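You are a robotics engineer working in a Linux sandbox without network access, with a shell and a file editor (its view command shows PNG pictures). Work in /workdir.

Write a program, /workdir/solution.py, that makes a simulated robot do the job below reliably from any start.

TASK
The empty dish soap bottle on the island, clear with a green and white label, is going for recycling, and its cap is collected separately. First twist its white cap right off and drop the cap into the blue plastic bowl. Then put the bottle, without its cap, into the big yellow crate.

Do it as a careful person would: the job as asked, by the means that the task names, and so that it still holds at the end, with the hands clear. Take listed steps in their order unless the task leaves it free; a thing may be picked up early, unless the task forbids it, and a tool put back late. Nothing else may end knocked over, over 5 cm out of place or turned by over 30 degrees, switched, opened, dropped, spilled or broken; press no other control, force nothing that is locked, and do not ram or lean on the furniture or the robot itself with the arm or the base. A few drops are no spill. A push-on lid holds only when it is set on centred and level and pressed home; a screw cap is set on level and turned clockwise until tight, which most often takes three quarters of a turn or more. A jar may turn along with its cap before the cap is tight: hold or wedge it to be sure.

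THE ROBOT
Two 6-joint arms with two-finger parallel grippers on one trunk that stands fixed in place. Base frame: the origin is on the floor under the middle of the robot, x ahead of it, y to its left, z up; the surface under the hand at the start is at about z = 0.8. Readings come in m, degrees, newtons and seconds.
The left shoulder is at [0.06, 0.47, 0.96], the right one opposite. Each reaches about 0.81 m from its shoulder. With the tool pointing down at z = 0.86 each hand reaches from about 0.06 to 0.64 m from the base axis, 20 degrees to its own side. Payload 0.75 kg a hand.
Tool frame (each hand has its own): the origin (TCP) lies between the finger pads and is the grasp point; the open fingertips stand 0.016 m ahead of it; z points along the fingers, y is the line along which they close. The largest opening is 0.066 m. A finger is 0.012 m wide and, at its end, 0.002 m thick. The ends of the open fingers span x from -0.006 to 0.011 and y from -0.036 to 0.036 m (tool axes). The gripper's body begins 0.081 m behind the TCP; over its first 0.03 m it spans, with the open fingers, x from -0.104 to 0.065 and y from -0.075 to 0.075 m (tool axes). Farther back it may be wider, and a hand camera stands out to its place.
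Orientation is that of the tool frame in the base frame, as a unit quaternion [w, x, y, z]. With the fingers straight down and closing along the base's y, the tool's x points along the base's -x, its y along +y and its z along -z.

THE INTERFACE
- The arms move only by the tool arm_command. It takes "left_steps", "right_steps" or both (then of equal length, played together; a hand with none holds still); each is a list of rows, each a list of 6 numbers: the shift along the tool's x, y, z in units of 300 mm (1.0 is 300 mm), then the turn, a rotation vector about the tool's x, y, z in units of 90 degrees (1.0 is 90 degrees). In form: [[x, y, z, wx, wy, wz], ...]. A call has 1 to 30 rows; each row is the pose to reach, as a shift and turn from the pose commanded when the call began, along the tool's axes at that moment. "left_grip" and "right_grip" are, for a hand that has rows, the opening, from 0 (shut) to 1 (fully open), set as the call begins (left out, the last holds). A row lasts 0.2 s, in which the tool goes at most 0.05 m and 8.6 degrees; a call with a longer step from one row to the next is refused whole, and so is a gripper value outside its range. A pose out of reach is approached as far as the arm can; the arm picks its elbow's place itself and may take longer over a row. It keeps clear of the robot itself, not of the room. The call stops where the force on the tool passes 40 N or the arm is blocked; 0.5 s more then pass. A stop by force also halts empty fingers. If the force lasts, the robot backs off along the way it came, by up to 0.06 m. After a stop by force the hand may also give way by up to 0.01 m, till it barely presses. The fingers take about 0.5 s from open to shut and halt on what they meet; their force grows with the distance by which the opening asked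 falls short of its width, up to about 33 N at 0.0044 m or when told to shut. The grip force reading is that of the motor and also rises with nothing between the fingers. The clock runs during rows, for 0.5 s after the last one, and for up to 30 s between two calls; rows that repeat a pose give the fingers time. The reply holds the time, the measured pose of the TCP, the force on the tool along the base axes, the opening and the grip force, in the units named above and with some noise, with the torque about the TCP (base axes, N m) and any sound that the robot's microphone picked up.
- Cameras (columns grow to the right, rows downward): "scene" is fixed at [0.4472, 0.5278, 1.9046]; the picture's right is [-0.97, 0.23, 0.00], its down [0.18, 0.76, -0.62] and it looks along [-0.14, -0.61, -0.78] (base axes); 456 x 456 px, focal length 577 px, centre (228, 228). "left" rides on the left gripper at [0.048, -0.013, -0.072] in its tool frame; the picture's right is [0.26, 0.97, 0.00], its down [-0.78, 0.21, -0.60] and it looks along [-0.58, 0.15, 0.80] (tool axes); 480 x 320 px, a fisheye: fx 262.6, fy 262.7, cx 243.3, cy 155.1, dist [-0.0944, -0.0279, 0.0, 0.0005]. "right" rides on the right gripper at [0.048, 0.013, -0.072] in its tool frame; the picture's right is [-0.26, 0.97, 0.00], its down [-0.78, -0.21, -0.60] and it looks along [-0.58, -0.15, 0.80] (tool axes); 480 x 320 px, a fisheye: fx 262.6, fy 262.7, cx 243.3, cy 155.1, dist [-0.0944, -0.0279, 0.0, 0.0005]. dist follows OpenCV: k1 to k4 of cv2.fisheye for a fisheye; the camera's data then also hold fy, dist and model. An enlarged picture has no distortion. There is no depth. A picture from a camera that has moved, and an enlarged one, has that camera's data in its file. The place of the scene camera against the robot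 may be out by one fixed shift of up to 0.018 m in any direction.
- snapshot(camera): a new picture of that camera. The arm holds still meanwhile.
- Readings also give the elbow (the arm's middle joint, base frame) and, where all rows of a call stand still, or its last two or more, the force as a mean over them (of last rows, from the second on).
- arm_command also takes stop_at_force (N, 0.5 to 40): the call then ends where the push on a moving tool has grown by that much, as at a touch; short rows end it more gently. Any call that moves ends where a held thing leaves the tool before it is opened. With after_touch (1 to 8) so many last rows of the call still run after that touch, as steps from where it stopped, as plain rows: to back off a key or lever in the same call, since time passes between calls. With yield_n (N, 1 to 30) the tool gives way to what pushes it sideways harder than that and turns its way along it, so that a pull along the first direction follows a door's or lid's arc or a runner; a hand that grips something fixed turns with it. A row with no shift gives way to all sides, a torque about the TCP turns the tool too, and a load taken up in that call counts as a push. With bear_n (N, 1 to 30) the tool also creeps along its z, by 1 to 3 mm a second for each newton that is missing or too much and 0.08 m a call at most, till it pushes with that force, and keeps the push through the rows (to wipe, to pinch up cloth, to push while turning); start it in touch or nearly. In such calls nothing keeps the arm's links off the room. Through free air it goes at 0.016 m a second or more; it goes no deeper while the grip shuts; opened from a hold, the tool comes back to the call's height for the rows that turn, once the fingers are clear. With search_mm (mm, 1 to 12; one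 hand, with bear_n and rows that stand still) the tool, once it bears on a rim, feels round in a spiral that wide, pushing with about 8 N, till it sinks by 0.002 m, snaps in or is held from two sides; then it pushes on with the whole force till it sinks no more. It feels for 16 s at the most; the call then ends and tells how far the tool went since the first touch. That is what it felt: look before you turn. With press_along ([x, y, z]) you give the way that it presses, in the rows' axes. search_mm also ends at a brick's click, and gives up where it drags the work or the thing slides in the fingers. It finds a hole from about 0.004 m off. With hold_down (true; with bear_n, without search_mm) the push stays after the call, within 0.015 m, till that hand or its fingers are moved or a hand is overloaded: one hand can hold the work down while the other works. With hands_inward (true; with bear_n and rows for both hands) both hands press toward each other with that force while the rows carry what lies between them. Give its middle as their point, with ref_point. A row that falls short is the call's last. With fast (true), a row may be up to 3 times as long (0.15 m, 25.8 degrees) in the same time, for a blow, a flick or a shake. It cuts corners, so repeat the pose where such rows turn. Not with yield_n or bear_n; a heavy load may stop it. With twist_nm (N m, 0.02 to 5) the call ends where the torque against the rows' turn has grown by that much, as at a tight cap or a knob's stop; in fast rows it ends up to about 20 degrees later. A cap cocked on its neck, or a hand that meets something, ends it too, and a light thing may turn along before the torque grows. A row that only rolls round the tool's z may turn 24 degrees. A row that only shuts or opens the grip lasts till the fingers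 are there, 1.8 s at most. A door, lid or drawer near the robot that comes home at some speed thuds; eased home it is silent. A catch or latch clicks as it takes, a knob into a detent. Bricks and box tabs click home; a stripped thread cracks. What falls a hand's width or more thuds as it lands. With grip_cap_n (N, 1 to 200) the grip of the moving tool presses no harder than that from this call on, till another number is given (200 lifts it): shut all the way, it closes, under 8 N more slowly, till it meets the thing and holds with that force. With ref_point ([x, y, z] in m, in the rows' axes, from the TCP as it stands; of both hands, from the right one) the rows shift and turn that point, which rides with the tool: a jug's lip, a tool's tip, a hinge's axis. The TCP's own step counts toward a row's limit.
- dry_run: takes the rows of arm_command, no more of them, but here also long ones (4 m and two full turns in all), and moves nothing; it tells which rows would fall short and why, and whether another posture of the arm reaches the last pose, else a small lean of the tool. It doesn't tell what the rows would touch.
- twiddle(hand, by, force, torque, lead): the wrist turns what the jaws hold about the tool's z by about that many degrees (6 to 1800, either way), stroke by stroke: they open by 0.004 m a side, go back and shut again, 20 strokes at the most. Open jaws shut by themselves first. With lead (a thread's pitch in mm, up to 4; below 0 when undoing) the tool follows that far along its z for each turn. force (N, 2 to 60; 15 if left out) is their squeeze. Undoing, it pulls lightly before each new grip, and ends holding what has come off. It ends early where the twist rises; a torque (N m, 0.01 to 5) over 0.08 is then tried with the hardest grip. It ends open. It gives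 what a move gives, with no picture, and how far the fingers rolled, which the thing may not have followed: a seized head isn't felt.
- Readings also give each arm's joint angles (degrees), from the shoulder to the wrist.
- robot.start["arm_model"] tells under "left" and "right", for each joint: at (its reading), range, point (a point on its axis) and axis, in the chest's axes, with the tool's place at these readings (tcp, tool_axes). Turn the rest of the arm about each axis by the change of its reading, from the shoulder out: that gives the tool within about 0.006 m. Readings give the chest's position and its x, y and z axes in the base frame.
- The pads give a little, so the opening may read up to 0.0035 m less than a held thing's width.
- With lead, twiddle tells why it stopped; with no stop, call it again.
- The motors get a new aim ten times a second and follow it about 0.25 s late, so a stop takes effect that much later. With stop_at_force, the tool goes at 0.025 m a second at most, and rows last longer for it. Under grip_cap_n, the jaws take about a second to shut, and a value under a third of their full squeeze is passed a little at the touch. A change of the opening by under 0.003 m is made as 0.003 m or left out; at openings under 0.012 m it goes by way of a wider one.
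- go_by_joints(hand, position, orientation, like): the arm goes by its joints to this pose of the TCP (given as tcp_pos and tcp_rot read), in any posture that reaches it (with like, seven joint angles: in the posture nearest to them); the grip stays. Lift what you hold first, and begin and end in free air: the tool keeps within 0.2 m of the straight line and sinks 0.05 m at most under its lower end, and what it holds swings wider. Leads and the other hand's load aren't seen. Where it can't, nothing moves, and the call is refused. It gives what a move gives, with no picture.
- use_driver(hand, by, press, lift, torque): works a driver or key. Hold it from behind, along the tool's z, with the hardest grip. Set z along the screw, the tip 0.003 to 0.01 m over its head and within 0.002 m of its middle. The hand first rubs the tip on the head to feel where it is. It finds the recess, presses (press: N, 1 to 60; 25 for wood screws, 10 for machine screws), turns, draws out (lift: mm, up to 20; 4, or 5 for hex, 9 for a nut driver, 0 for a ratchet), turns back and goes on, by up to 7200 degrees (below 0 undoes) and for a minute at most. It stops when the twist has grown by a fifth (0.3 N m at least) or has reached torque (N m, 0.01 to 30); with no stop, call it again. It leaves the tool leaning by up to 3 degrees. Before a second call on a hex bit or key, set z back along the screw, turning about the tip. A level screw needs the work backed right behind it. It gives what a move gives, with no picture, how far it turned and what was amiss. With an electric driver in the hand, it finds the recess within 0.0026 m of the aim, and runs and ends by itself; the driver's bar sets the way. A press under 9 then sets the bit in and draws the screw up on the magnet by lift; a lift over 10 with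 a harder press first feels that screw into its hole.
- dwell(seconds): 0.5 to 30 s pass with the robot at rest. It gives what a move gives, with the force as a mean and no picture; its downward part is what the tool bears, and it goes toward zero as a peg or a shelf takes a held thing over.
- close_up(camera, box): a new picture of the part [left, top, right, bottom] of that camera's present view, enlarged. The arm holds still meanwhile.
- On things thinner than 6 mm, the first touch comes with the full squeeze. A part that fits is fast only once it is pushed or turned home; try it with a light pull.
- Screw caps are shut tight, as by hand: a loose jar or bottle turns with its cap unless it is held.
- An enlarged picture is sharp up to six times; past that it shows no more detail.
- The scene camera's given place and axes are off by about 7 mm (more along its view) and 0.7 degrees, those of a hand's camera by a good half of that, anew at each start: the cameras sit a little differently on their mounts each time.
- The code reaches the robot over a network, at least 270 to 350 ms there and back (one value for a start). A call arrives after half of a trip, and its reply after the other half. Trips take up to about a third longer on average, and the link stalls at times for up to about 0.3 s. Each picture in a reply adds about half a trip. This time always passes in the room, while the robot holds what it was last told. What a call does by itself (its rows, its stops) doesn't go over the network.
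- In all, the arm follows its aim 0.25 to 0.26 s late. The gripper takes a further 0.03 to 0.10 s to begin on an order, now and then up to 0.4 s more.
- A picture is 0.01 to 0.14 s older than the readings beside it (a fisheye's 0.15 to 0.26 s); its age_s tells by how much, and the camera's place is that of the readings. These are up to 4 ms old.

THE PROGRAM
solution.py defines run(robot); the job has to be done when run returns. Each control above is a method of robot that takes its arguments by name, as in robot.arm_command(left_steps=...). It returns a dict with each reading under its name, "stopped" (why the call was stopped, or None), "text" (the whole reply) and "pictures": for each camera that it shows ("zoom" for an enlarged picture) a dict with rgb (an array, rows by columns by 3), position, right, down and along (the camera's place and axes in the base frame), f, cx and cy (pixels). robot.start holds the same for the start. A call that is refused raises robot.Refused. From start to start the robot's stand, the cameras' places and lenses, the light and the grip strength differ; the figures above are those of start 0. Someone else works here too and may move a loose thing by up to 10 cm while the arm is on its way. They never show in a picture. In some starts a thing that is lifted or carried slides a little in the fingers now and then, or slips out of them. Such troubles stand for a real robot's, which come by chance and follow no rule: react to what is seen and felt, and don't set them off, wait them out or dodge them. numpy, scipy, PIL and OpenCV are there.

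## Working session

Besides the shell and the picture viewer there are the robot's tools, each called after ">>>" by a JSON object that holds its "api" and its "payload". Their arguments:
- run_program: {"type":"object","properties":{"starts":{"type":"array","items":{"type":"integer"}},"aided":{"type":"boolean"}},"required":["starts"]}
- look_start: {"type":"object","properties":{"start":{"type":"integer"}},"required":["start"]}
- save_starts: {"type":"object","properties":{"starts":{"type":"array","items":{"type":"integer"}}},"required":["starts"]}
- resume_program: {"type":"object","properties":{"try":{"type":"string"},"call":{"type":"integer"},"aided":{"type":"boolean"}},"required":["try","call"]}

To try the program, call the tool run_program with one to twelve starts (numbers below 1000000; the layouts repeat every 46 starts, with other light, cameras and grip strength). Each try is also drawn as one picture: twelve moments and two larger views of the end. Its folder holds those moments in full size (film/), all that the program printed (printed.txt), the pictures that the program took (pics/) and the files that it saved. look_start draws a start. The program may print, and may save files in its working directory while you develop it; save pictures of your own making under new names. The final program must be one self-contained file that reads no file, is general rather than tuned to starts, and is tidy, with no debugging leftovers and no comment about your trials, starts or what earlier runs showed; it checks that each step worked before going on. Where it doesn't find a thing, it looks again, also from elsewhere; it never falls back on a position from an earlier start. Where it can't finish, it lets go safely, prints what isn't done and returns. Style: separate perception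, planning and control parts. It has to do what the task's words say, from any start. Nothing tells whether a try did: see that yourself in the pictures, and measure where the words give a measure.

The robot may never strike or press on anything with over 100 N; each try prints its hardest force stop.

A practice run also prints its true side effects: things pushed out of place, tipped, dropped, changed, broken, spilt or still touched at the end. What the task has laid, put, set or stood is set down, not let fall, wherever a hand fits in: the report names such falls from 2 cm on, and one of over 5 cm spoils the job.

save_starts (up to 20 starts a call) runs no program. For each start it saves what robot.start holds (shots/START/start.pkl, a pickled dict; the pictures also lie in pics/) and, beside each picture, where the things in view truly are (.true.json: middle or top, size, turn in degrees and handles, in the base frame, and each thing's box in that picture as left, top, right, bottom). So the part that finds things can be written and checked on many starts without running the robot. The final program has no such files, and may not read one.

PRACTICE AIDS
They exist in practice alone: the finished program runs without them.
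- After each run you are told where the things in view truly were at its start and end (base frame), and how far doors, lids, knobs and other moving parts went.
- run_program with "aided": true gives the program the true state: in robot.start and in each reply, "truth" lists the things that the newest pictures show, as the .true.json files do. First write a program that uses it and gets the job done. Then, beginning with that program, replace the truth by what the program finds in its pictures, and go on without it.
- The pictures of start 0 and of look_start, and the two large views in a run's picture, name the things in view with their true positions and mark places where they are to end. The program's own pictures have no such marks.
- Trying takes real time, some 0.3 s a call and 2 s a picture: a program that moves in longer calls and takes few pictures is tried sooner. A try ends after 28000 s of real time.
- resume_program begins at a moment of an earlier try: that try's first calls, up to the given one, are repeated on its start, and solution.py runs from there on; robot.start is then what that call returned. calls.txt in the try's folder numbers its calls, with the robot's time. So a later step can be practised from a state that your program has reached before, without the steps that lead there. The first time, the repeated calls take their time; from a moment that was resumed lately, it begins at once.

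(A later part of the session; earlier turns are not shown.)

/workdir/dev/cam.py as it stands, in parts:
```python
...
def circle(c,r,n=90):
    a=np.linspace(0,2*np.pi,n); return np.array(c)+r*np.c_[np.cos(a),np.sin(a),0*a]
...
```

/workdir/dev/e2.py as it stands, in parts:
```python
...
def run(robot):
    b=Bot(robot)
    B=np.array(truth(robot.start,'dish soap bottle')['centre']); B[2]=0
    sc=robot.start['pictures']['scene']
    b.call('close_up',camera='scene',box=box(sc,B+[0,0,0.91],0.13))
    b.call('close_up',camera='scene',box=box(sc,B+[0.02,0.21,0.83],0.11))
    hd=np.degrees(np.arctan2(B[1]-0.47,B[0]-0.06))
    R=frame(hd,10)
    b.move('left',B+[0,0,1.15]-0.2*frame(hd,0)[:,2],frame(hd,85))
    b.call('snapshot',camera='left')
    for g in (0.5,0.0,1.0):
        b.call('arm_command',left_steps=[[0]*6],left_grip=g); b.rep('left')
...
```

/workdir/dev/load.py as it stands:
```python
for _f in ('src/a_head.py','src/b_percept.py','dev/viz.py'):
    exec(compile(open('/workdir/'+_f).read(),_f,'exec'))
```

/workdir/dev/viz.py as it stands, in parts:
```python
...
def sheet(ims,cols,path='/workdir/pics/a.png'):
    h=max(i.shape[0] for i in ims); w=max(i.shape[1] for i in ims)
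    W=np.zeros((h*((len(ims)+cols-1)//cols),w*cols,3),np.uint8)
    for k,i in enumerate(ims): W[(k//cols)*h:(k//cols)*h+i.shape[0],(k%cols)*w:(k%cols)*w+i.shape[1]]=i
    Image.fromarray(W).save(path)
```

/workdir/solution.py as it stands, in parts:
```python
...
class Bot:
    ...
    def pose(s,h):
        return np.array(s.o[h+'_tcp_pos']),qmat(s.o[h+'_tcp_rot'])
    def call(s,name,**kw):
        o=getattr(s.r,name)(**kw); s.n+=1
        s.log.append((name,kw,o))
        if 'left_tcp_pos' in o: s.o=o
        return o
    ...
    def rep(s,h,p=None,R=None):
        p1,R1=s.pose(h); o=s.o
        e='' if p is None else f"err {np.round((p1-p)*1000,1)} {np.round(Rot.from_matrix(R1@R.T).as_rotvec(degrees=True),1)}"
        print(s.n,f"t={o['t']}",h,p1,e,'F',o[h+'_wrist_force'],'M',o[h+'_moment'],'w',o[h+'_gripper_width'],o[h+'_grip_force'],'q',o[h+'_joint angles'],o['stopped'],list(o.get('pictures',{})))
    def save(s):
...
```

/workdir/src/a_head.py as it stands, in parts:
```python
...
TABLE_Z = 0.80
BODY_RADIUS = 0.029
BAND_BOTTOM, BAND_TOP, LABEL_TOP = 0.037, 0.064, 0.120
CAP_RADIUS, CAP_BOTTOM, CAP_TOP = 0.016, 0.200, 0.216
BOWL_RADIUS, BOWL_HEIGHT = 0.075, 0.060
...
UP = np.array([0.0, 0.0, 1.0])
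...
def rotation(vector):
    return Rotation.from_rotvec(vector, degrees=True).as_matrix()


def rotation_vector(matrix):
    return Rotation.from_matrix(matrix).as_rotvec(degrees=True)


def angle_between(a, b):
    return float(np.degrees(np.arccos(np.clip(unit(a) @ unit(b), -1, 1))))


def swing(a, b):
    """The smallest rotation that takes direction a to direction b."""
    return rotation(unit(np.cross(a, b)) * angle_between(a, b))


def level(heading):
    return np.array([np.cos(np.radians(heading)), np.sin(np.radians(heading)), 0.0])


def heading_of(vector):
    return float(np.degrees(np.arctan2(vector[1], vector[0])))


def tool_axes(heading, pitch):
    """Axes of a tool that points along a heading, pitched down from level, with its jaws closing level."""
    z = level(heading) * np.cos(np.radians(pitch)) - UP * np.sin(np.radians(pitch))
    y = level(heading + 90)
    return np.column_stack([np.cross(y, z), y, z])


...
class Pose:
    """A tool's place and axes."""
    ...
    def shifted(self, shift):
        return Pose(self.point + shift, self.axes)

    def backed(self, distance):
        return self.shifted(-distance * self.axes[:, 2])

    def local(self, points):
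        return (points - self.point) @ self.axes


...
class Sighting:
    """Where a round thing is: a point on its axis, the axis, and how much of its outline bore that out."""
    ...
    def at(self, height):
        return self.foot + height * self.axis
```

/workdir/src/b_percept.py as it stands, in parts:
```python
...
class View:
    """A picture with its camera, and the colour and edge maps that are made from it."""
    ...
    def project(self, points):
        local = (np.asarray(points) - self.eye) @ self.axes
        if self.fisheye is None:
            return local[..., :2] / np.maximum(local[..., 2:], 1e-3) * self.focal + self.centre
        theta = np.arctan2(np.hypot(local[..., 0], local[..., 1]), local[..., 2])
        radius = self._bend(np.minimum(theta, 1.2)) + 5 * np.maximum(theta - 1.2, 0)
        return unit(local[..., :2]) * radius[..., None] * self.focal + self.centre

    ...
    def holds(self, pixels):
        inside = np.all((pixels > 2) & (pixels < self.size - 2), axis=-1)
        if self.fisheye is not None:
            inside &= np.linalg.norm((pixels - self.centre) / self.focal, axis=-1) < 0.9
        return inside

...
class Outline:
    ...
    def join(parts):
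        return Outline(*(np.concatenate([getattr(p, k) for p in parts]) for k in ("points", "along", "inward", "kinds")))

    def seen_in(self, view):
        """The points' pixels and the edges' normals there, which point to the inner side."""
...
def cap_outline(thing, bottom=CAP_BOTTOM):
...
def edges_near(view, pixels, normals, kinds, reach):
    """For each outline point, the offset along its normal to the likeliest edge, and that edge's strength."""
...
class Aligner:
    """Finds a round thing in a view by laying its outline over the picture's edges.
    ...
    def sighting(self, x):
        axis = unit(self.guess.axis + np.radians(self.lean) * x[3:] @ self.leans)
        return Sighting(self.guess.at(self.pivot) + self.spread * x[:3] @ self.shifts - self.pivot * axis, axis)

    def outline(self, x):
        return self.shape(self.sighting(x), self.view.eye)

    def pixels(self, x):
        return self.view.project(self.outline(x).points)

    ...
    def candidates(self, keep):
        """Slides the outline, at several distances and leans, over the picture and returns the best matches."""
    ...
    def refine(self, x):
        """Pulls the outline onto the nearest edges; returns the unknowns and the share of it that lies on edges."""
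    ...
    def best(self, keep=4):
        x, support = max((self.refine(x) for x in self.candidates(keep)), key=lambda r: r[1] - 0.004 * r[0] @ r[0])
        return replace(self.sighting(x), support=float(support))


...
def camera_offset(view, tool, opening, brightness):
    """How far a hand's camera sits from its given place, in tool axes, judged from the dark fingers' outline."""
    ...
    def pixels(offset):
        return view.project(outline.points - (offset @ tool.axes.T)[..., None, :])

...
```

View /workdir/pics/a.png

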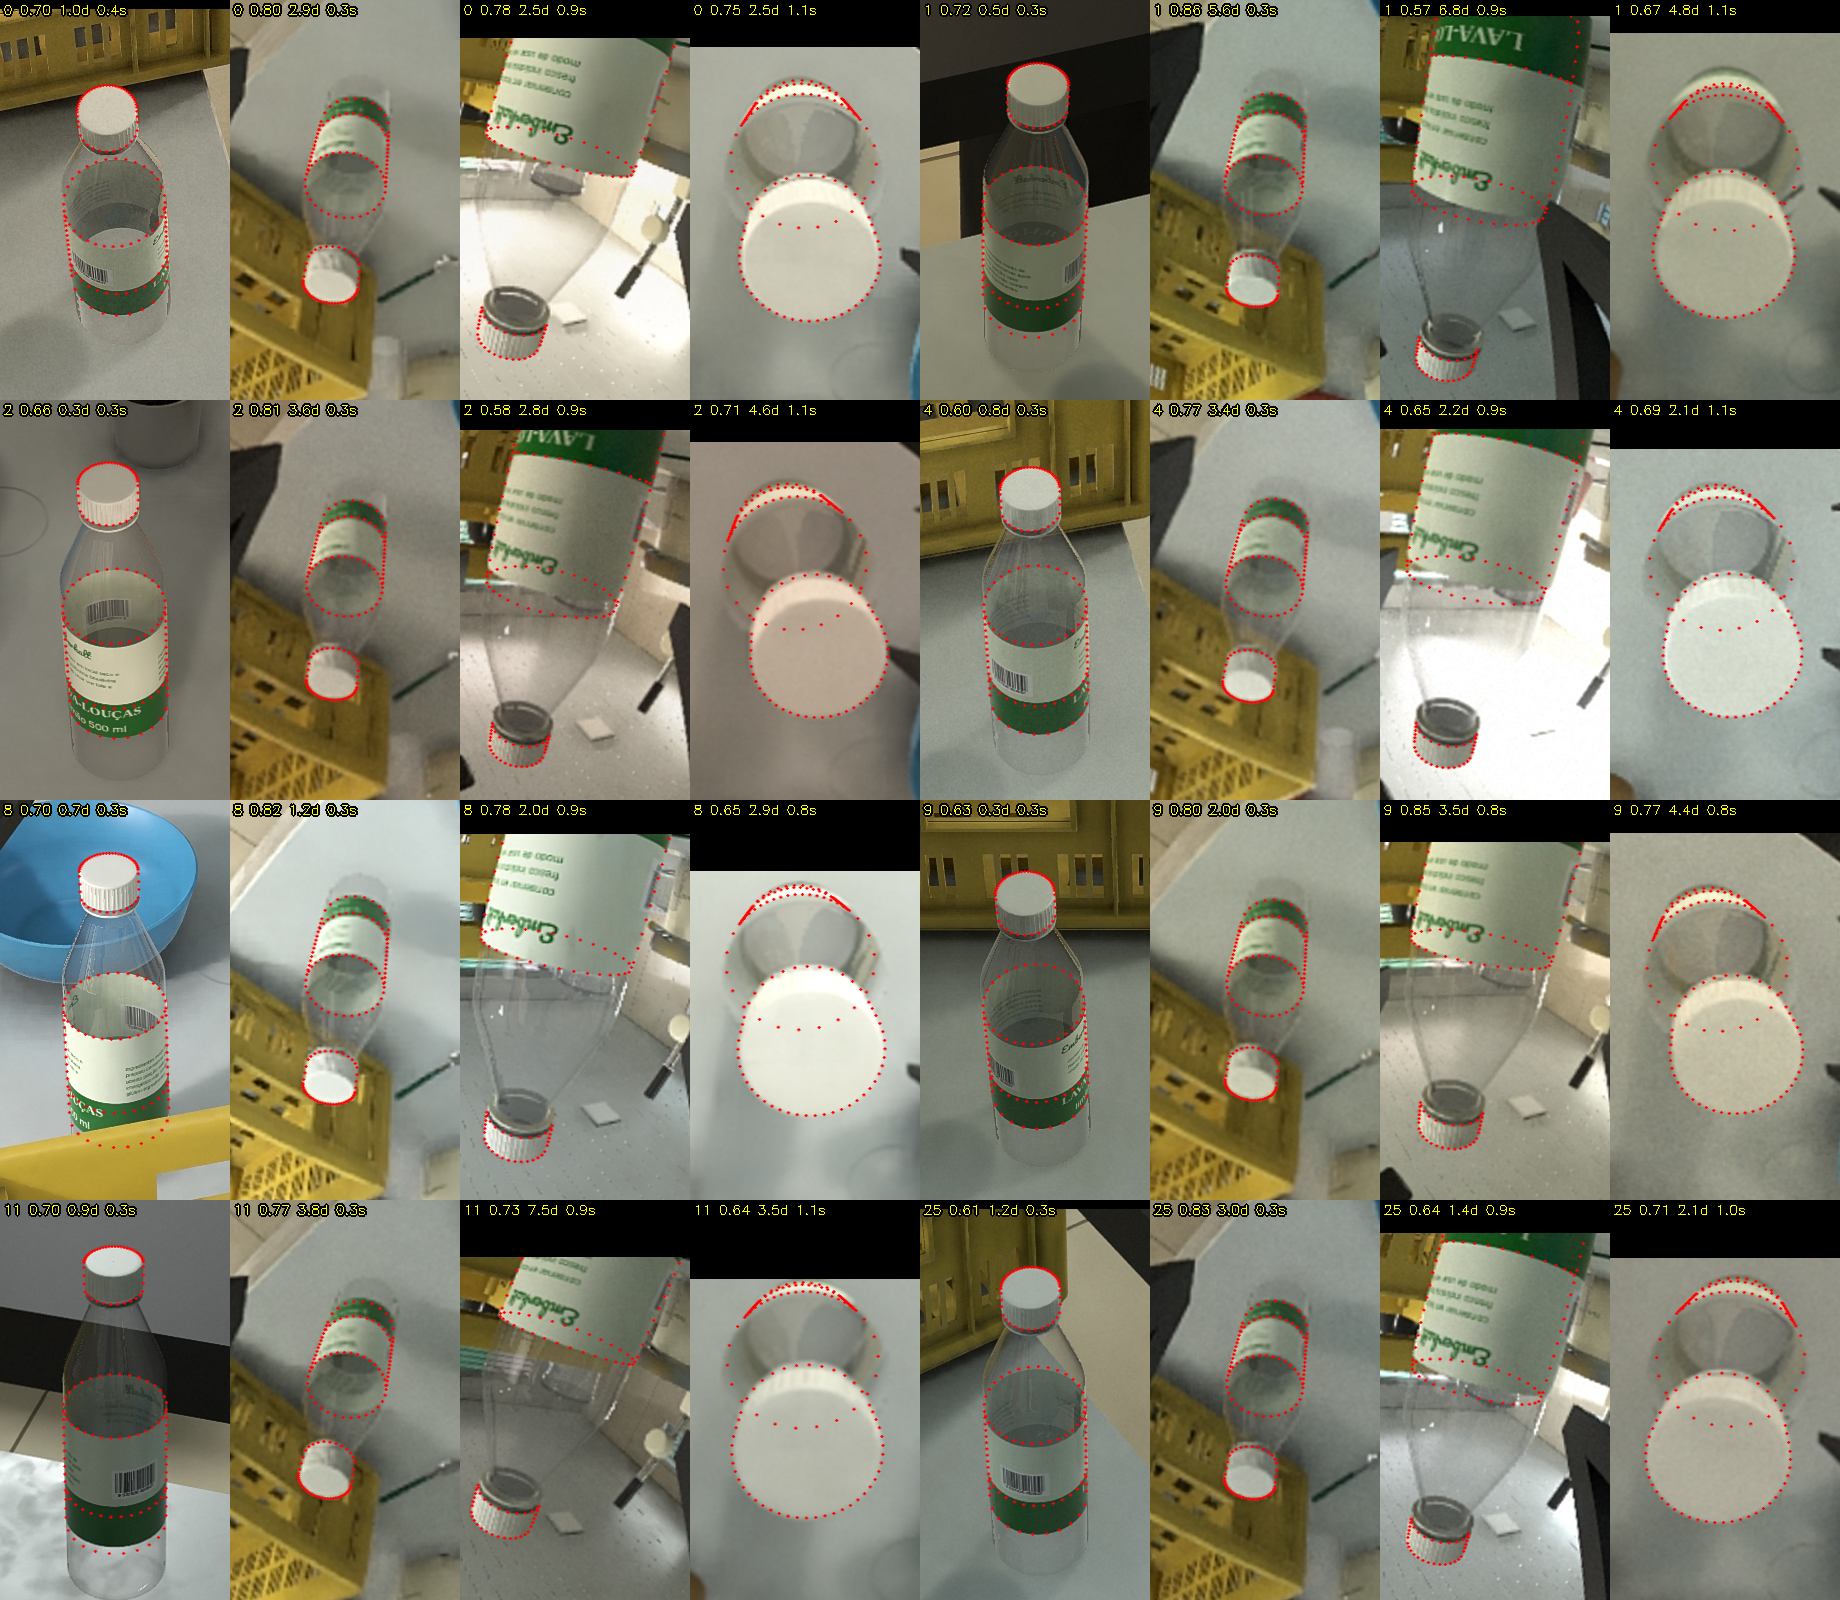

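```bash
cd /workdir && cat > /tmp/t.py <<'E'
exec(open('/workdir/dev/load.py').read())
from scipy.sparse import lil_matrix
A=[]
for st in (0,1,2,4,8,9,11,25):
    L=pickle.load(open(f'/workdir/runs/006_start{st}/log.pkl','rb'))
    P=[list(o['pictures'].values())[0] for n,k,o in L if o.get('pictures')]
    B=np.array(L[0][2]['truth'][0]['centre']); B[2]=0.8
    for i in (0,2,6,7,8,9,13):
        A.append((i,Aligner(View(P[i]),capped_bottle,Sighting(B,UP),0.12,0.012,4 if i else 0.7)))
names=['BAND_BOTTOM','BAND_TOP','LABEL_TOP','BODY_RADIUS','CAP_RADIUS','CAP_BOTTOM']
m=np.array([40,67,120,29,16,200.])
def setm(m):
    for n,v in zip(names,m): globals()[n]=v/1000
    cap_outline.__defaults__=(m[5]/1000,)
setm(m)
X=[max((a.refine(x) for x in a.candidates(3)),key=lambda r:r[1])[0] for i,a in A]
for reach in (5,3,2,2):
    obs=[]
    for (i,a),x in zip(A,X):
        o=a.outline(x); px,n=o.seen_in(a.view); off,s=edges_near(a.view,px,n,o.kinds,reach)
        obs.append((px+n*off[:,None],n,a.view.holds(px)*s/(s+0.05)))
    def res(z):
        setm(z[:6]); r=[]
        for (i,a),x,(e,n,w) in zip(A,z[6:].reshape(-1,5),obs): r+= [((a.pixels(x)-e)*n).sum(1)*w/0.5,x]
        return np.concatenate(r)
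    N=[len(o[0])+5 for o in obs]; Sp=lil_matrix((sum(N),6+5*len(A))); Sp[:,:6]=1; k=0
    for j,n in enumerate(N): Sp[k:k+n,6+5*j:11+5*j]=1; k+=n
    r=least_squares(res,np.r_[m,np.ravel(X)],jac_sparsity=Sp,loss='cauchy',max_nfev=12,diff_step=None); m=r.x[:6]; X=r.x[6:].reshape(-1,5); setm(m); print(m)
for i0 in (0,2,6,7,8,9,13):
    print(i0,np.round([a.refine(x)[1] for (i,a),x in zip(A,X) if i==i0],2),'depth',np.round([x[2]*12 for (i,a),x in zip(A,X) if i==i0],0),'lean',np.round([angle_between(a.sighting(x).axis,UP) for (i,a),x in zip(A,X) if i==i0],1))
E
time python3 /tmp/t.py
```

```text
[ 40.0174  67.0491 119.9403  29.0443  16.0039 200.0392]
[ 40.0342  67.076  119.9038  29.0734  15.9985 200.0759]
[ 40.0492  67.0997 119.8666  29.1058  15.9968 200.1128]
[ 40.0664  67.1174 119.8388  29.124   15.9912 200.1469]
0 [0.75 0.76 0.66 0.78 0.71 0.75 0.68 0.76] depth [ -5. -14. -18. -16. -10.  -7.  -1.   5.] lean [1.1 0.5 0.1 0.6 0.7 0.5 0.9 0.7]
2 [0.9  0.9  0.86 0.82 0.86 0.84 0.83 0.87] depth [ -8. -10.   7.  -1.  -4.   2.   0.   6.] lean [0.3 5.2 2.8 2.  0.9 2.  2.7 2.1]
6 [0.76 0.9  0.95 0.84 0.88 0.92 0.67 0.84] depth [-1. -5.  9. -7. -5.  2.  6.  2.] lean [1.2 5.5 0.9 5.9 0.9 3.6 7.2 3.8]
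7 [0.72 0.62 0.71 0.68 0.66 0.8  0.79 0.69] depth [ 3.  8. 11. -3. -2.  6. 12. 18.] lean [1.5 6.9 2.8 5.2 1.2 2.9 6.7 4.5]
8 [0.74 0.62 0.71 0.69 0.77 0.84 0.73 0.71] depth [-8.  7. 15.  1. -7.  2.  0.  9.] lean [2.7 6.  2.2 2.3 1.9 3.5 7.5 1.6]
9 [0.82 0.77 0.76 0.75 0.74 0.84 0.75 0.78] depth [ 0.  0.  2.  1. -2.  4. -7. -5.] lean [2.5 3.2 4.1 2.9 2.1 4.3 2.6 2. ]
13 [0.73 0.67 0.7  0.69 0.62 0.76 0.62 0.7 ] depth [ 1.  0.  4.  3. -2.  4. -4. -4.] lean [2.3 4.8 4.7 2.5 2.3 4.4 3.5 2. ]
real	0m44.877s
user	0m43.784s
sys	0m0.924s
```

```bash
cd /workdir && python3 - <<'E'
s=open('/tmp/t.py').read()
i=s.index('for reach in (5,3,2,2):'); j=s.index('for i0 in')
s=s[:i]+'''X=np.array(X)
for reach in (6,5,4,3,3,2,2,2):
    Js=[];rs=[];ws=[]
    for j,((i,a),x) in enumerate(zip(A,X)):
        setm(m); o=a.outline(x); px,n=o.seen_in(a.view); off,s=edges_near(a.view,px,n,o.kinds,reach)
        J=np.zeros((len(px),6+X.size))
        for k in range(5): J[:,6+5*j+k]=((a.pixels(x+0.01*np.eye(5)[k])-px)*n).sum(1)/0.01
        for k in range(6):
            setm(m+0.01*np.eye(6)[k]); J[:,k]=((a.pixels(x)-px)*n).sum(1)/0.01
        Js.append(J);rs.append(off);ws.append(a.view.holds(px)*s/(s+0.05))
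    J=np.vstack(Js);r=np.concatenate(rs);w=np.concatenate(ws); d=np.zeros(J.shape[1]); Pr=np.r_[np.full(6,1e-3),np.ones(X.size)]
    for it in range(6):
        f=w/(1+((J@d-r)/(0.3*reach))**2); d=np.linalg.solve(J.T@(J*f[:,None])+np.diag(Pr),J.T@(f*r)-Pr*np.r_[np.zeros(6),X.ravel()])
    m=m+d[:6]; X=X+d[6:].reshape(-1,5); setm(m); print(m)
'''+s[j:]
open('/tmp/bund.py','w').write(s)
E
time python3 /tmp/bund.py
```

```text
[ 40.4229  68.8465 119.5841  29.1565  16.16   200.1536]
[ 40.8872  69.6355 119.5778  29.2593  16.1698 200.2106]
[ 41.7046  70.5163 119.7636  29.375   16.1641 200.3286]
[ 42.367   71.1277 119.9676  29.4661  16.1475 200.4409]
[ 42.7251  71.4508 120.0849  29.5084  16.1404 200.475 ]
[ 42.9782  71.6178 120.1986  29.5556  16.1299 200.5359]
[ 43.0063  71.6664 120.2246  29.5702  16.1256 200.5489]
[ 43.0471  71.7029 120.2558  29.5732  16.1299 200.5788]
0 [0.92 0.91 0.94 0.93 0.86 0.86 0.84 0.93] depth [  2. -14. -20.  -8.  -2.   1.   5.   8.] lean [0.9 0.8 0.6 0.2 0.6 0.4 0.7 0.7]
2 [0.89 0.87 0.83 0.81 0.87 0.84 0.84 0.86] depth [ -6. -10.   8.  -0.  -2.   3.   5.   8.] lean [1.3 4.8 2.  1.  1.3 2.6 3.7 1.4]
6 [0.76 0.94 0.93 0.76 0.93 0.97 0.68 0.87] depth [-1. -5.  8.  0. -5.  2.  6.  7.] lean [1.  5.7 1.1 1.  0.9 3.7 6.9 0.1]
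7 [0.73 0.79 0.79 0.64 0.73 0.83 0.79 0.85] depth [ 5. -2. 11.  1. -6.  4. 11.  8.] lean [2.7 5.9 2.1 4.1 1.4 3.1 6.1 0.5]
8 [0.82 0.82 0.83 0.8  0.78 0.83 0.73 0.83] depth [-5. -1. 12.  0. -5.  3.  2.  8.] lean [1.6 6.1 2.4 1.6 1.1 2.8 7.3 0.6]
9 [0.83 0.78 0.74 0.78 0.74 0.83 0.77 0.81] depth [ 3.  3.  6.  4.  0.  7. -4. -3.] lean [1.9 2.8 3.9 2.7 2.3 4.  3.1 2.1]
13 [0.73 0.68 0.66 0.67 0.58 0.71 0.58 0.73] depth [ 2.  2.  6.  4. -1.  5. -4. -3.] lean [2.2 4.7 4.8 2.4 3.2 4.4 3.3 2. ]
real	0m33.149s
user	0m33.867s
sys	0m0.926s
```

```bash
cd /workdir && sed -i 's/^BODY_RADIUS = 0.029/BODY_RADIUS = 0.0295/; s/= 0.037, 0.064, 0.120/= 0.043, 0.0717, 0.120/; s/= 0.016, 0.200, 0.216/= 0.0161, 0.2005, 0.216/' src/a_head.py
cat > src/d_control.py <<'E'
# ------------------------------------------------------------------------------------------------- control

class Link:
    """Calls the robot and keeps its latest readings."""

    def __init__(self, robot):
        self.robot, self.readings = robot, robot.start

    def call(self, name, **arguments):
        reply = getattr(self.robot, name)(**arguments)
        if "left_tcp_pos" in reply:
            self.readings = reply
        return reply


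class Arm:
    """One arm with its gripper and its camera."""

    def __init__(self, link, side):
        self.link, self.side = link, side
        view = View(link.readings["pictures"][side])
        self.mount = Pose(self.pose.local(view.eye), self.pose.axes.T @ view.axes)
        self.finger_pictures = []
        self.camera_offset = np.zeros(3)
        self._calibrate(view, self.pose)

    @property
    def pose(self):
        readings = self.link.readings
        w, x, y, z = readings[f"{self.side}_tcp_rot"]
        return Pose(np.array(readings[f"{self.side}_tcp_pos"], float), Rotation.from_quat([x, y, z, w]).as_matrix())

    @property
    def opening(self):
        return self.link.readings[f"{self.side}_gripper_width"]

    def _calibrate(self, view, tool):
        """Refines the camera's place on the hand from the first few pictures of the open fingers."""
        if self.opening > 0.065 and len(self.finger_pictures) < 4:
            self.finger_pictures.append(np.clip(view.log.max(axis=2), np.log(42), np.log(150)))
            offset, support = camera_offset(view, tool, self.opening, np.mean(self.finger_pictures, axis=0))
            if support > 0.5:
                self.camera_offset = offset

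    def look(self):
        """A new picture, with the tool's pose at that moment as its `tool`."""
        view = View(self.link.call("snapshot", camera=self.side)["pictures"][self.side])
        axes = view.axes @ self.mount.axes.T
        view.tool = Pose(view.eye - axes @ self.mount.point, axes)
        self._calibrate(view, view.tool)
        view.eye = view.eye + axes @ self.camera_offset
        return view

    def _rows(self, waypoints, step):
        start, rows = self.pose, []
        for a, b in zip([start, *waypoints], waypoints):
            turn = rotation_vector(a.axes.T @ b.axes)
            count = int(np.ceil(max(np.linalg.norm(b.point - a.point) / step, np.linalg.norm(turn) / 7.0, 1)))
            for share in np.arange(1, count + 1) / count:
                shift = start.local(a.point + share * (b.point - a.point))
                axes = start.axes.T @ a.axes @ rotation(share * turn)
                rows.append([*(shift / 0.3), *(rotation_vector(axes) / 90)])
        return rows

    def command(self, rows, grip=None, **options):
        if grip is not None:
            options[f"{self.side}_grip"] = float(grip)
        return self.link.call("arm_command", **{f"{self.side}_steps": np.array(rows, float).tolist()}, **options)

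    def move(self, *waypoints, step=0.035, **options):
        """Goes through the poses in straight lines. Returns why it was stopped, or None."""
        while len(rows := self._rows(waypoints, step)) > 30:
            if len(waypoints) > 1:
                stopped, waypoints = self.move(waypoints[0], step=step, **options), waypoints[1:]
            else:
                stopped = self.command(rows[:min(len(rows) // 2, 30)], **options)["stopped"]
            if stopped:
                return stopped
        return self.command(rows, **options)["stopped"]

    def settle(self, target, within=0.0015, tries=3, step=0.02):
        """Goes to a pose and takes up what the joints' friction leaves over."""
        for _ in range(tries):
            stopped = self.move(target, step=step)
            if stopped or np.linalg.norm(self.pose.point - target.point) < within:
                return stopped
        return None

    def grip(self, opening, **options):
        self.command([[0] * 6], grip=opening, **options)
        return self.opening


E
cat > dev/wrap.py <<'E'

# dev-only recording
import pickle, traceback, time
np.set_printoptions(suppress=True,linewidth=200,precision=4)
_LOG=[]; _NOTES=[]
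def note(*a):
    _NOTES.append(f"[{sum(1 for e in _LOG if e[0]!='fit')}] "+' '.join(str(x) for x in a))
class _Rec:
    def __init__(s,r): s._r=r; s.start=r.start; s.Refused=r.Refused
    def __getattr__(s,n):
        def f(**k):
            try: o=getattr(s._r,n)(**k)
            except Exception as e:
                note(n,'REFUSED',e); raise
            _LOG.append((n,k,o))
            if 'left_tcp_pos' in o:
                for h in ('left','right'):
                    if h+'_steps' in k or k.get('hand')==h:
                        head=o['text'].split('t: ')[0].strip().replace('\n',' ')
                        extra=[l for l in o['text'].split('\n') if not l.startswith(('t:','left_','right_','chest','left joints','right joints'))]
                        note(n[:4],h[0],f"t={o['t']}",'n',len(k.get(h+'_steps',[])),{a:b for a,b in k.items() if not a.endswith('steps') and a!='hand'} or '',o[h+'_tcp_pos'],'F',o[h+'_wrist_force'],'Mz',o[h+'_moment'][2],'w',o[h+'_gripper_width'],o[h+'_grip_force'],'q',[round(v) for i,v in enumerate(o[h+'_joint angles']) if i!=2],o['stopped'] or '',' | '.join(extra))
            return o
        return f
_best=Aligner.best
def _b(self,*a,**k):
    s=_best(self,*a,**k); v=self.view
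    nm=getattr(self.shape,'__name__','shape')
    note('   fit',nm,'at',s.at(self.pivot),'moved',np.round((s.at(self.pivot)-self.guess.at(self.pivot))*1000,1),'axis',np.round(np.degrees(s.axis[:2]),1),f'sup {s.support:.2f}',('tool '+str(np.round(v.tool.local(s.at(self.pivot))*1000,1))) if hasattr(v,'tool') else '')
    _LOG.append(('fit',dict(shape=nm,guess=(self.guess.foot,self.guess.axis),pivot=self.pivot,spread=self.spread,lean=self.lean,eye=v.eye,call=[i for i,e in enumerate(_LOG) if e[0]!='fit' and any(p['rgb'] is v.rgb for p in e[2].get('pictures',{}).values())]),dict(foot=s.foot,axis=s.axis,support=s.support,px=v.project(self.shape(s,v.eye).points))))
    return s
Aligner.best=_b
_run=run
def run(robot):
    try: _run(_Rec(robot))
    finally:
        pickle.dump((robot.start,_LOG),open('log.pkl','wb')); open('notes.txt','w').write('\n'.join(_NOTES)+'\n')
E
cat > dev/e3.py <<'E'
SH={'left':np.array([0.06,0.47,0.96]),'right':np.array([0.06,-0.47,0.96])}
def run(robot):
    link=Link(robot); L=Arm(link,'left'); R=Arm(link,'right')
    B=np.array([t for t in robot.start['truth'] if t['name']=='dish soap bottle'][0]['centre']); B[2]=0.8
    s=Sighting(B,UP); hd=heading_of(B-SH['left'])
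    L.move(Pose(B+0.35*UP-0.22*level(hd),tool_axes(hd,65)),Pose(B+0.22*UP-0.18*level(hd),tool_axes(hd,45)))
    s=Aligner(L.look(),capped_bottle,s,0.12,0.02,4).best()
    def grasp(s):
        return Pose(s.at(0.115),swing(UP,s.axis)@tool_axes(heading_of(s.foot-SH['left']),15))
    L.move(grasp(s).backed(0.11))
    for back in (0.07,0.04,0.0):
        s=Aligner(L.look(),capped_bottle,s,0.115,0.006,2).best()
        L.settle(grasp(s).backed(back),tries=2)
    s=Aligner(L.look(),capped_bottle,s,0.115,0.004,1.5).best()
    note('cam',L.camera_offset)
    L.grip(0)
    s=Aligner(L.look(),capped_bottle,s,0.115,0.004,1.5).best()
    hr=heading_of(B-SH['right'])
    s=Sighting(s.foot,UP)
    def top(s): return Pose(s.at(0.218),swing(UP,s.axis)@tool_axes(hr,90))
    R.move(top(s).shifted(0.08*UP-0.04*level(hr)))
    s=Aligner(R.look(),capped_bottle,s,0.21,0.015,4).best()
    for back in (0.035,0.0):
        R.settle(top(s).backed(back))
        s=Aligner(R.look(),capped_bottle,s,0.21,0.004,1.5).best()
    note('cam',R.camera_offset)
    L.look()
    R.grip(0)
    L.look()
    for k in range(2):
        o=link.call('twiddle',hand='right',by=-720,force=30,torque=1.5,lead=-3)
        note([ (t['name'],t['centre'],t['yaw'],t['tilt']) for t in link.call('snapshot',camera='left')['truth'] if 'soap' in t['name']])
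        if R.opening<0.034: break
    R.look()
    R.move(R.pose.backed(0.04),step=0.01)
    L.look(); R.look()
    R.move(R.pose.shifted(-0.06*level(hr)+0.03*UP))
    R.look()
E
cat src/a_head.py src/b_percept.py src/d_control.py dev/e3.py dev/wrap.py > solution.py
```

```text
(no output)
```

>>> {"api": "run_program", "payload": {"starts": [2], "aided": true}}

```text
start 2: the program ran to its end; ended at 77 s after 35 calls; force stops 1, the hardest at 40 N; side effects: dish soap is still touched; dish soap/cap is still touched; picture: runs/007_start2/film.png
truly, at the start (base frame, m): dish soap bottle middle [0.37, -0.1, 0.906], turned -90.0 degrees; recycling crate middle [0.4, -0.45, 0.885], turned -90.0 degrees; dish soap bottle cap middle [0.37, -0.1, 1.008], turned -90.0 degrees; coffee mill crank middle [0.642, 0.328, 0.95], turned to 0.0 degrees (shut 0.0, open 360.0); squeezed orange peel middle [0.585, -0.365, 0.816], turned -90.0 degrees
truly, at the end (base frame, m): dish soap bottle middle [0.354, -0.115, 0.936], turned -93.0 degrees; recycling crate middle [0.4, -0.45, 0.885], turned -90.0 degrees; dish soap bottle cap middle [0.345, -0.124, 1.039], turned 64.0 degrees; plastic bowl middle [0.39, 0.11, 0.83], turned -90.0 degrees; ground coffee tin middle [0.6, -0.08, 0.825], turned -90.0 degrees; teaspoon middle [0.59, -0.231, 0.802], turned 0.0 degrees; coffee cup middle [0.68, -0.189, 0.828], turned -90.0 degrees; squeezed orange peel middle [0.585, -0.365, 0.816], turned -90.0 degrees; pastry brush middle [0.72, -0.041, 0.806], turned -90.0 degrees; juice glass middle [0.668, -0.36, 0.848], turned -90.0 degrees
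truly, parts that move: coffee mill crank turns from 0 (shut) to 360 (open) degrees: 0 at the start, 0 to 0 on the way, 0 at the end
```

```bash
cd /workdir && cat runs/007_start2/notes.txt | cut -c1-420; cat > dev/show.py <<'E'
# show.py RUN first last [cols] : pictures of a run with the fits drawn in
import sys
exec(open('/workdir/dev/load.py').read())
start,L=pickle.load(open(glob.glob(f'/workdir/runs/{sys.argv[1]}*/log.pkl')[0],'rb'))
lo,hi=int(sys.argv[2]),int(sys.argv[3]); cols=int(sys.argv[4]) if len(sys.argv)>4 else 4
ims=[];n=0
for i,(name,k,o) in enumerate(L):
    if name=='fit': continue
    n+=1
    if lo<=n<=hi:
        for c,p in o.get('pictures',{}).items():
            fits=[e[2] for e in L if e[0]=='fit' and i in e[1]['call']]
            im=p['rgb'].copy()
            for f,col in zip(sorted(fits,key=lambda f:-f['support']),[(255,0,0),(0,0,255)]):
                for q in f['px']:
                    if np.all(np.abs(q)<3000): cv2.circle(im,tuple(np.round((q-0.5)*16).astype(int)),9,col,-1,cv2.LINE_AA,4)
            if im.shape[0]>320: im=cv2.resize(im,(im.shape[1]*320//im.shape[0],320),interpolation=cv2.INTER_AREA)
            t=f"{n} {k.get('camera')} "+' '.join(f"{f['support']:.2f}" for f in fits)
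            cv2.putText(im,t,(3,14),0,0.5,(0,0,0),3); cv2.putText(im,t,(3,14),0,0.5,(255,255,0),1); ims.append(im)
sheet(ims,cols)
E
python3 dev/show.py 007 10 40
```

```text
[1] arm_ l t=4.0 n 15  [0.2834, 0.0592, 1.0214] F [-0.9, -2.5, 7.5] Mz -0.05 w 0.0659 0.0 q [62, -3, 112, -2, 26, 1]  
[2]    fit capped_bottle at [ 0.369  -0.1045  0.9324] moved [-1.  -4.5 12.4] axis [0.2 3. ] sup 0.89 tool [-68.6  -4.1 193.2]
[3] arm_ l t=6.7 n 5  [0.3177, -0.0075, 0.9457] F [-5.2, 7.5, 4.1] Mz 0.09 w 0.0659 0.1 q [61, 19, 121, -2, -36, 3]  
[4]    fit capped_bottle at [ 0.3698 -0.1018  0.9252] moved [ 0.8  2.9 -2.2] axis [0.9 2. ] sup 0.81 tool [ -6.    2.  109.3]
[5] arm_ l t=8.7 n 2  [0.3372, -0.0418, 0.9433] F [-7.9, 11.5, 2.7] Mz 0.02 w 0.0659 0.0 q [61, 25, 112, -2, -34, 3]  
[6] arm_ l t=9.7 n 1  [0.3391, -0.0431, 0.9413] F [-8.2, 10.9, 3.2] Mz 0.07 w 0.0659 0.0 q [61, 25, 111, -3, -32, 4]  
[7]    fit capped_bottle at [ 0.3693 -0.1021  0.9242] moved [-0.5 -0.3 -0.9] axis [0.7 2. ] sup 0.76 tool [ 0.6 -0.6 68.2]
[8] arm_ l t=11.8 n 2  [0.3525, -0.0651, 0.9338] F [-5.6, 12.9, 3.7] Mz -0.1 w 0.0659 0.0 q [61, 30, 104, -2, -31, 2]  
[9] arm_ l t=12.8 n 1  [0.3522, -0.0685, 0.9331] F [-7.0, 14.4, 2.6] Mz 0.05 w 0.0659 0.0 q [61, 30, 104, -2, -30, 3]  
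[10]    fit capped_bottle at [ 0.3689 -0.1018  0.9233] moved [-0.3  0.3 -0.9] axis [0.6 2.2] sup 0.81 tool [ 0.7 -0.8 38.2]
[11] arm_ l t=14.8 n 2  [0.3684, -0.1023, 0.923] F [-6.5, 14.9, 4.3] Mz -0.08 w 0.0659 0.0 q [61, 37, 94, -3, -27, 4]  
[12]    fit capped_bottle at [ 0.3687 -0.1013  0.9225] moved [-0.3  0.5 -0.9] axis [0.5 2.2] sup 0.78 tool [ 0.6  0.1 -1.2]
[12] cam [ 0.0036 -0.0038 -0.0074]
[13] arm_ l t=17.4 n 1 {'left_grip': 0.0} [0.3691, -0.1029, 0.9232] F [-4.8, 12.2, 3.1] Mz -0.11 w 0.052 32.9 q [61, 37, 93, -2, -27, 3]  
[14]    fit capped_bottle at [ 0.3691 -0.1018  0.9225] moved [ 0.4 -0.6  0.1] axis [0.1 2.2] sup 0.72 tool [ 0.5  0.5 -1. ]
[15] arm_ r t=20.7 n 8  [0.3418, -0.1395, 1.1055] F [-13.3, -16.0, -14.0] Mz -0.04 w 0.0659 0.0 q [50, 17, 59, 0, 105, 0]  
[16]    fit capped_bottle at [ 0.3763 -0.102   1.0122] moved [ 7.5  4.3 -5.4] axis [-5.9  0.2] sup 0.65 tool [-49.7  -2.2  93.2]
[17] arm_ r t=23.3 n 4  [0.3727, -0.101, 1.0573] F [-4.6, -9.0, -2.0] Mz 0.03 w 0.0659 0.0 q [52, 24, 58, -5, 95, 1]  
[18] arm_ r t=24.5 n 1  [0.3728, -0.0995, 1.0551] F [6.3, 6.3, 8.2] Mz -0.01 w 0.0659 0.1 q [52, 24, 58, -5, 94, 1]  
[19] arm_ r t=25.5 n 1  [0.3718, -0.0997, 1.0527] F [5.5, 8.4, 6.5] Mz 0.03 w 0.0659 0.2 q [52, 24, 59, -5, 94, 1]  
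[20]    fit capped_bottle at [ 0.3735 -0.0977  1.0087] moved [-2.8  4.3 -3.5] axis [-6.3 -0.3] sup 0.67 tool [ 0.7  3.8 43.7]
[21] arm_ r t=27.6 n 2  [0.373, -0.0988, 1.0131] F [8.1, 11.5, 6.0] Mz 0.04 w 0.0659 0.1 q [52, 24, 66, -5, 87, 2]  
[22] arm_ r t=28.6 n 1  [0.3738, -0.0978, 1.0091] F [14.4, 16.9, 7.5] Mz -0.08 w 0.0659 0.0 q [52, 24, 67, -5, 86, 2]  
[23] arm_ r t=29.6 n 1  [0.3729, -0.0982, 1.0119] F [7.8, 9.5, -2.2] Mz -0.02 w 0.0659 0.0 q [52, 23, 67, -5, 86, 2]  
[24]    fit capped_bottle at [ 0.3712 -0.0967  1.0076] moved [-2.3  1.  -1.1] axis [-6.4 -0.6] sup 0.63 tool [0.6 2.8 4.2]
[24] cam [-0.0015 -0.0038  0.0006]
[26] arm_ r t=32.1 n 1 {'right_grip': 0.0} [0.3712, -0.0972, 1.0131] F [6.3, 7.7, 0.2] Mz 0.04 w 0.0306 32.6 q [52, 23, 67, -5, 86, 2]  
[28] twid r t=71.9 n 0 {'by': -720, 'force': 30, 'torque': 1.5, 'lead': -3} [0.3691, -0.096, 1.0083] F [9.4, 11.8, 8.5] Mz -0.21 w 0.0302 32.9 q [53, 23, 69, -5, 84, -174] the arm has no room for the strokes fingers rolled: -153.0 | strokes: 5 | stopped: the arm has no room for the strokes
[29] [('dish soap bottle', [0.37, -0.102, 0.907], -90.0, 1), ('dish soap bottle cap', [0.368, -0.102, 1.011], 63.0, 1)]
[31] arm_ r t=74.4 n 4  [0.365, -0.0993, 1.0354] F [-14.2, -22.8, -26.0] Mz -0.22 w 0.0302 33.1 q [53, 23, 63, -6, 91, -174]  
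[34] arm_ r t=76.7 n 2  [0.3466, -0.1172, 1.0369] F [-11.1, -18.0, -7.7] Mz 0.02 w 0.0302 33.4 q [53, 18, 70, -6, 91, -174] stopped in row 2 (right hand): the force on the tool passed its limit at 40 N (the readings are from after the stop); the commanded pose is now the measured one stops so far: 1, the hardest at 40 N | stopped in row 2 (right hand): the force on the tool passed its limit at 40 N (the readings are 
```

View /workdir/pics/a.png

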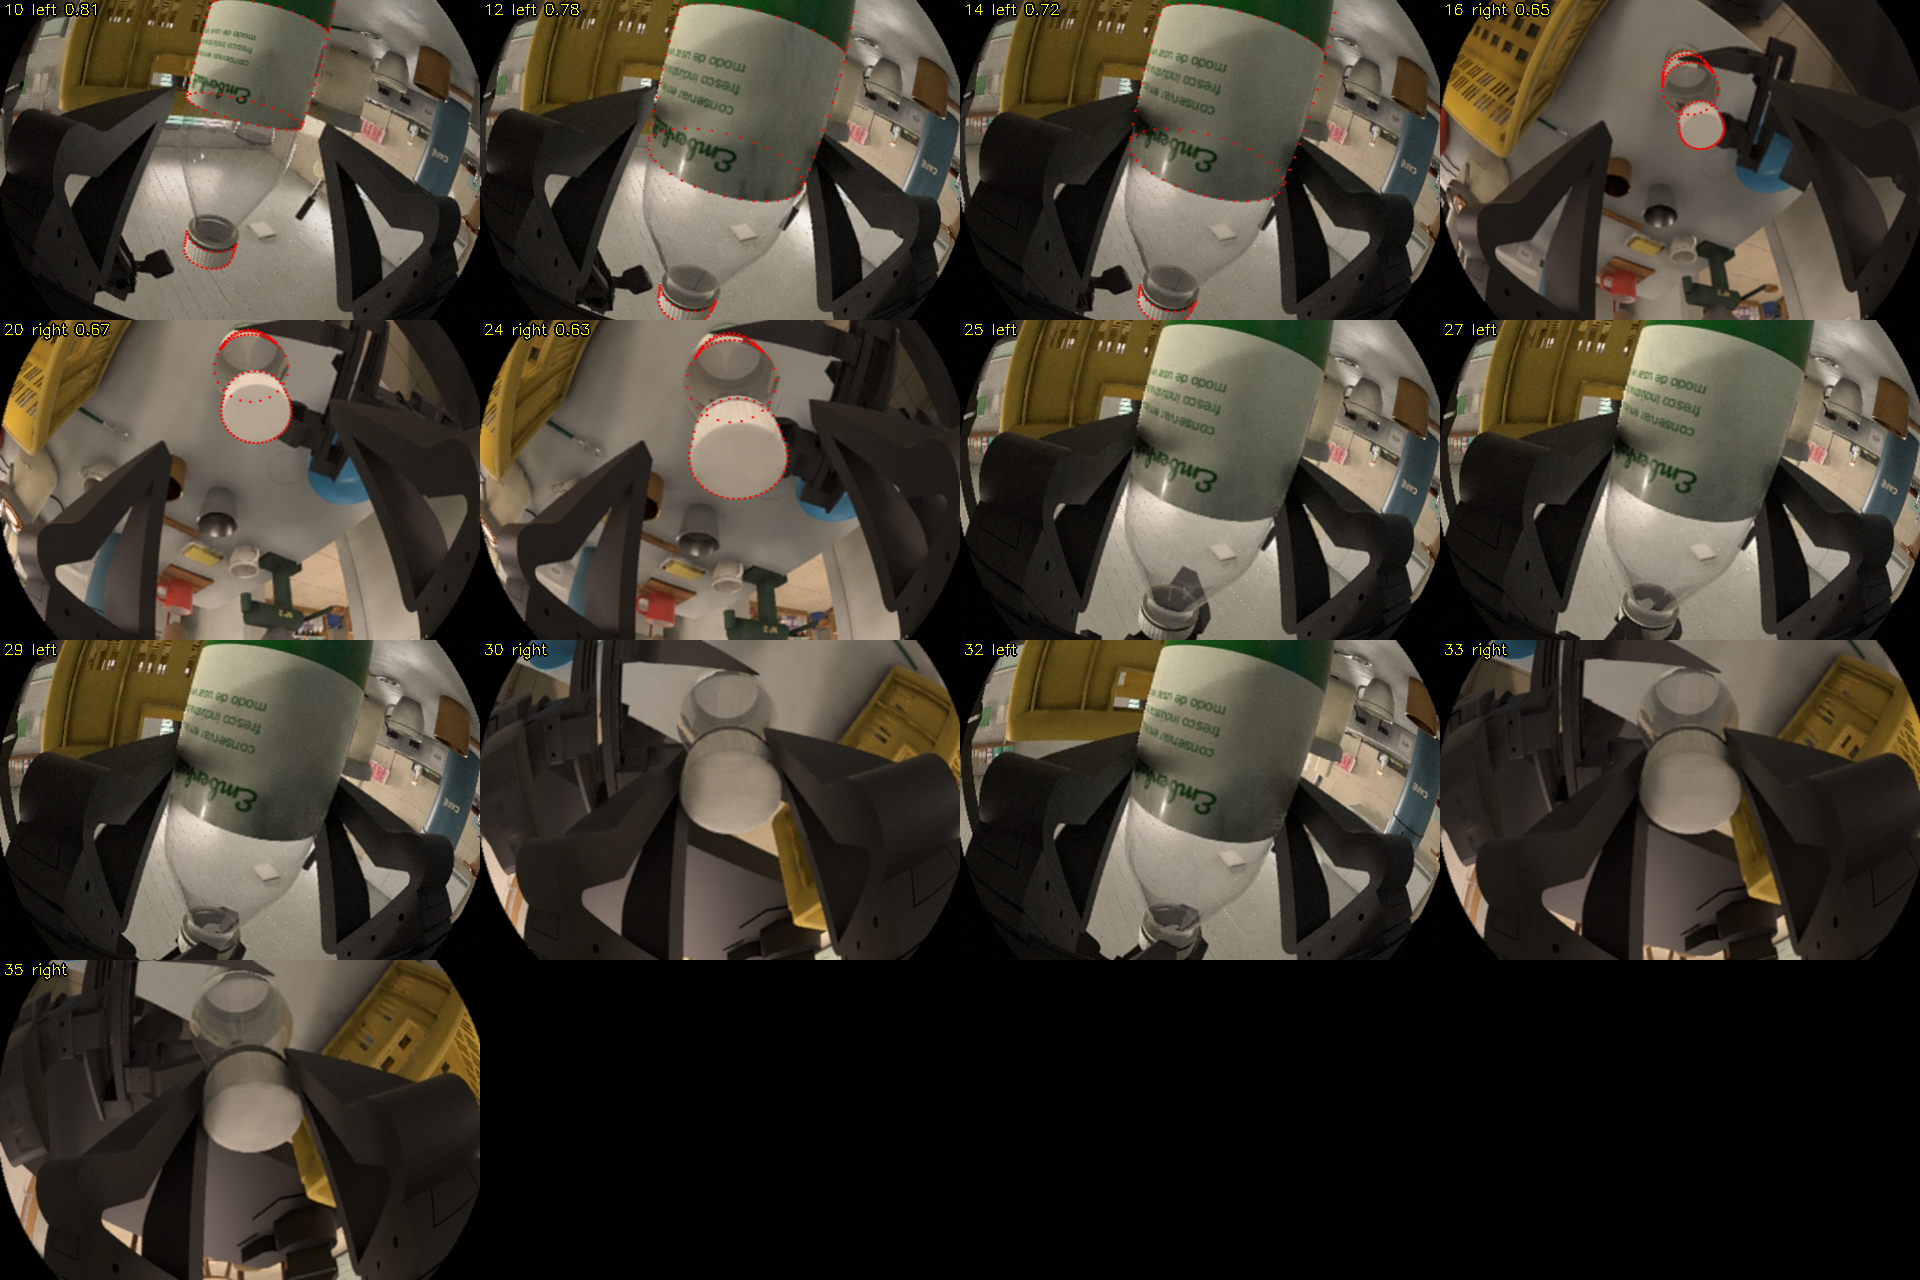

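```bash
cd /workdir && cat > dev/e4.py <<'E'
def run(robot):
    link=Link(robot)
    L=Arm.__new__(Arm); L.link=link; L.side='left'
    R=Arm.__new__(Arm); R.link=link; R.side='right'
    def tr():
        note([ (t['centre'],t['yaw'],t['tilt']) for t in link.call('snapshot',camera='left')['truth'] if 'soap' in t['name']],'L',L.pose.point,link.readings['left_wrist_force'])
    def roll(a,lead=0.0,per=15):
        n=int(np.ceil(abs(a)/per))
        R.command([[0,0,-lead*abs(a)/360*k/n/0.3,0,0,a/90*k/n] for k in range(1,n+1)])
    for k in range(2):
        roll(-80,0.003); tr()
    for s in range(2):
        R.grip(0.66); tr()
        roll(320,per=23)
        R.grip(0); tr()
        for k in range(4):
            roll(-80,0.003); tr()
    R.move(R.pose.backed(0.012),step=0.01); tr()
    link.call('snapshot',camera='right')
    R.move(R.pose.backed(0.012),step=0.01); tr()
    link.call('snapshot',camera='right')
E
cat src/a_head.py src/b_percept.py src/d_control.py dev/e4.py dev/wrap.py > solution.py
```

```text
(no output)
```

>>> {"api": "resume_program", "payload": {"try": "runs/007_start2", "call": 26, "aided": true}}

```text
start 2: the program ran to its end; ended at 75 s after 36 calls; force stops 0; side effects: dish soap is still touched; dish soap/cap is still touched; picture: runs/008_start2/film.png
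truly, at the start (base frame, m): dish soap bottle middle [0.37, -0.1, 0.906], turned -90.0 degrees; recycling crate middle [0.4, -0.45, 0.885], turned -90.0 degrees; dish soap bottle cap middle [0.37, -0.1, 1.008], turned -90.0 degrees; coffee mill crank middle [0.642, 0.328, 0.95], turned to 0.0 degrees (shut 0.0, open 360.0); squeezed orange peel middle [0.585, -0.365, 0.816], turned -90.0 degrees
truly, at the end (base frame, m): dish soap bottle middle [0.37, -0.103, 0.907], turned -90.0 degrees; recycling crate middle [0.4, -0.45, 0.885], turned -90.0 degrees; dish soap bottle cap middle [0.367, -0.105, 1.036], turned -12.0 degrees; plastic bowl middle [0.39, 0.11, 0.83], turned -90.0 degrees; ground coffee tin middle [0.6, -0.08, 0.825], turned -90.0 degrees; teaspoon middle [0.59, -0.231, 0.802], turned 0.0 degrees; coffee bean cup middle [0.61, 0.02, 0.83], turned -90.0 degrees; coffee cup middle [0.68, -0.189, 0.828], turned -90.0 degrees; squeezed orange peel middle [0.585, -0.365, 0.816], turned -90.0 degrees; pastry brush middle [0.72, -0.041, 0.806], turned -90.0 degrees; juice glass middle [0.668, -0.36, 0.848], turned -90.0 degrees
truly, parts that move: coffee mill crank turns from 0 (shut) to 360 (open) degrees: 0 at the start, 0 to 0 on the way, 0 at the end
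```

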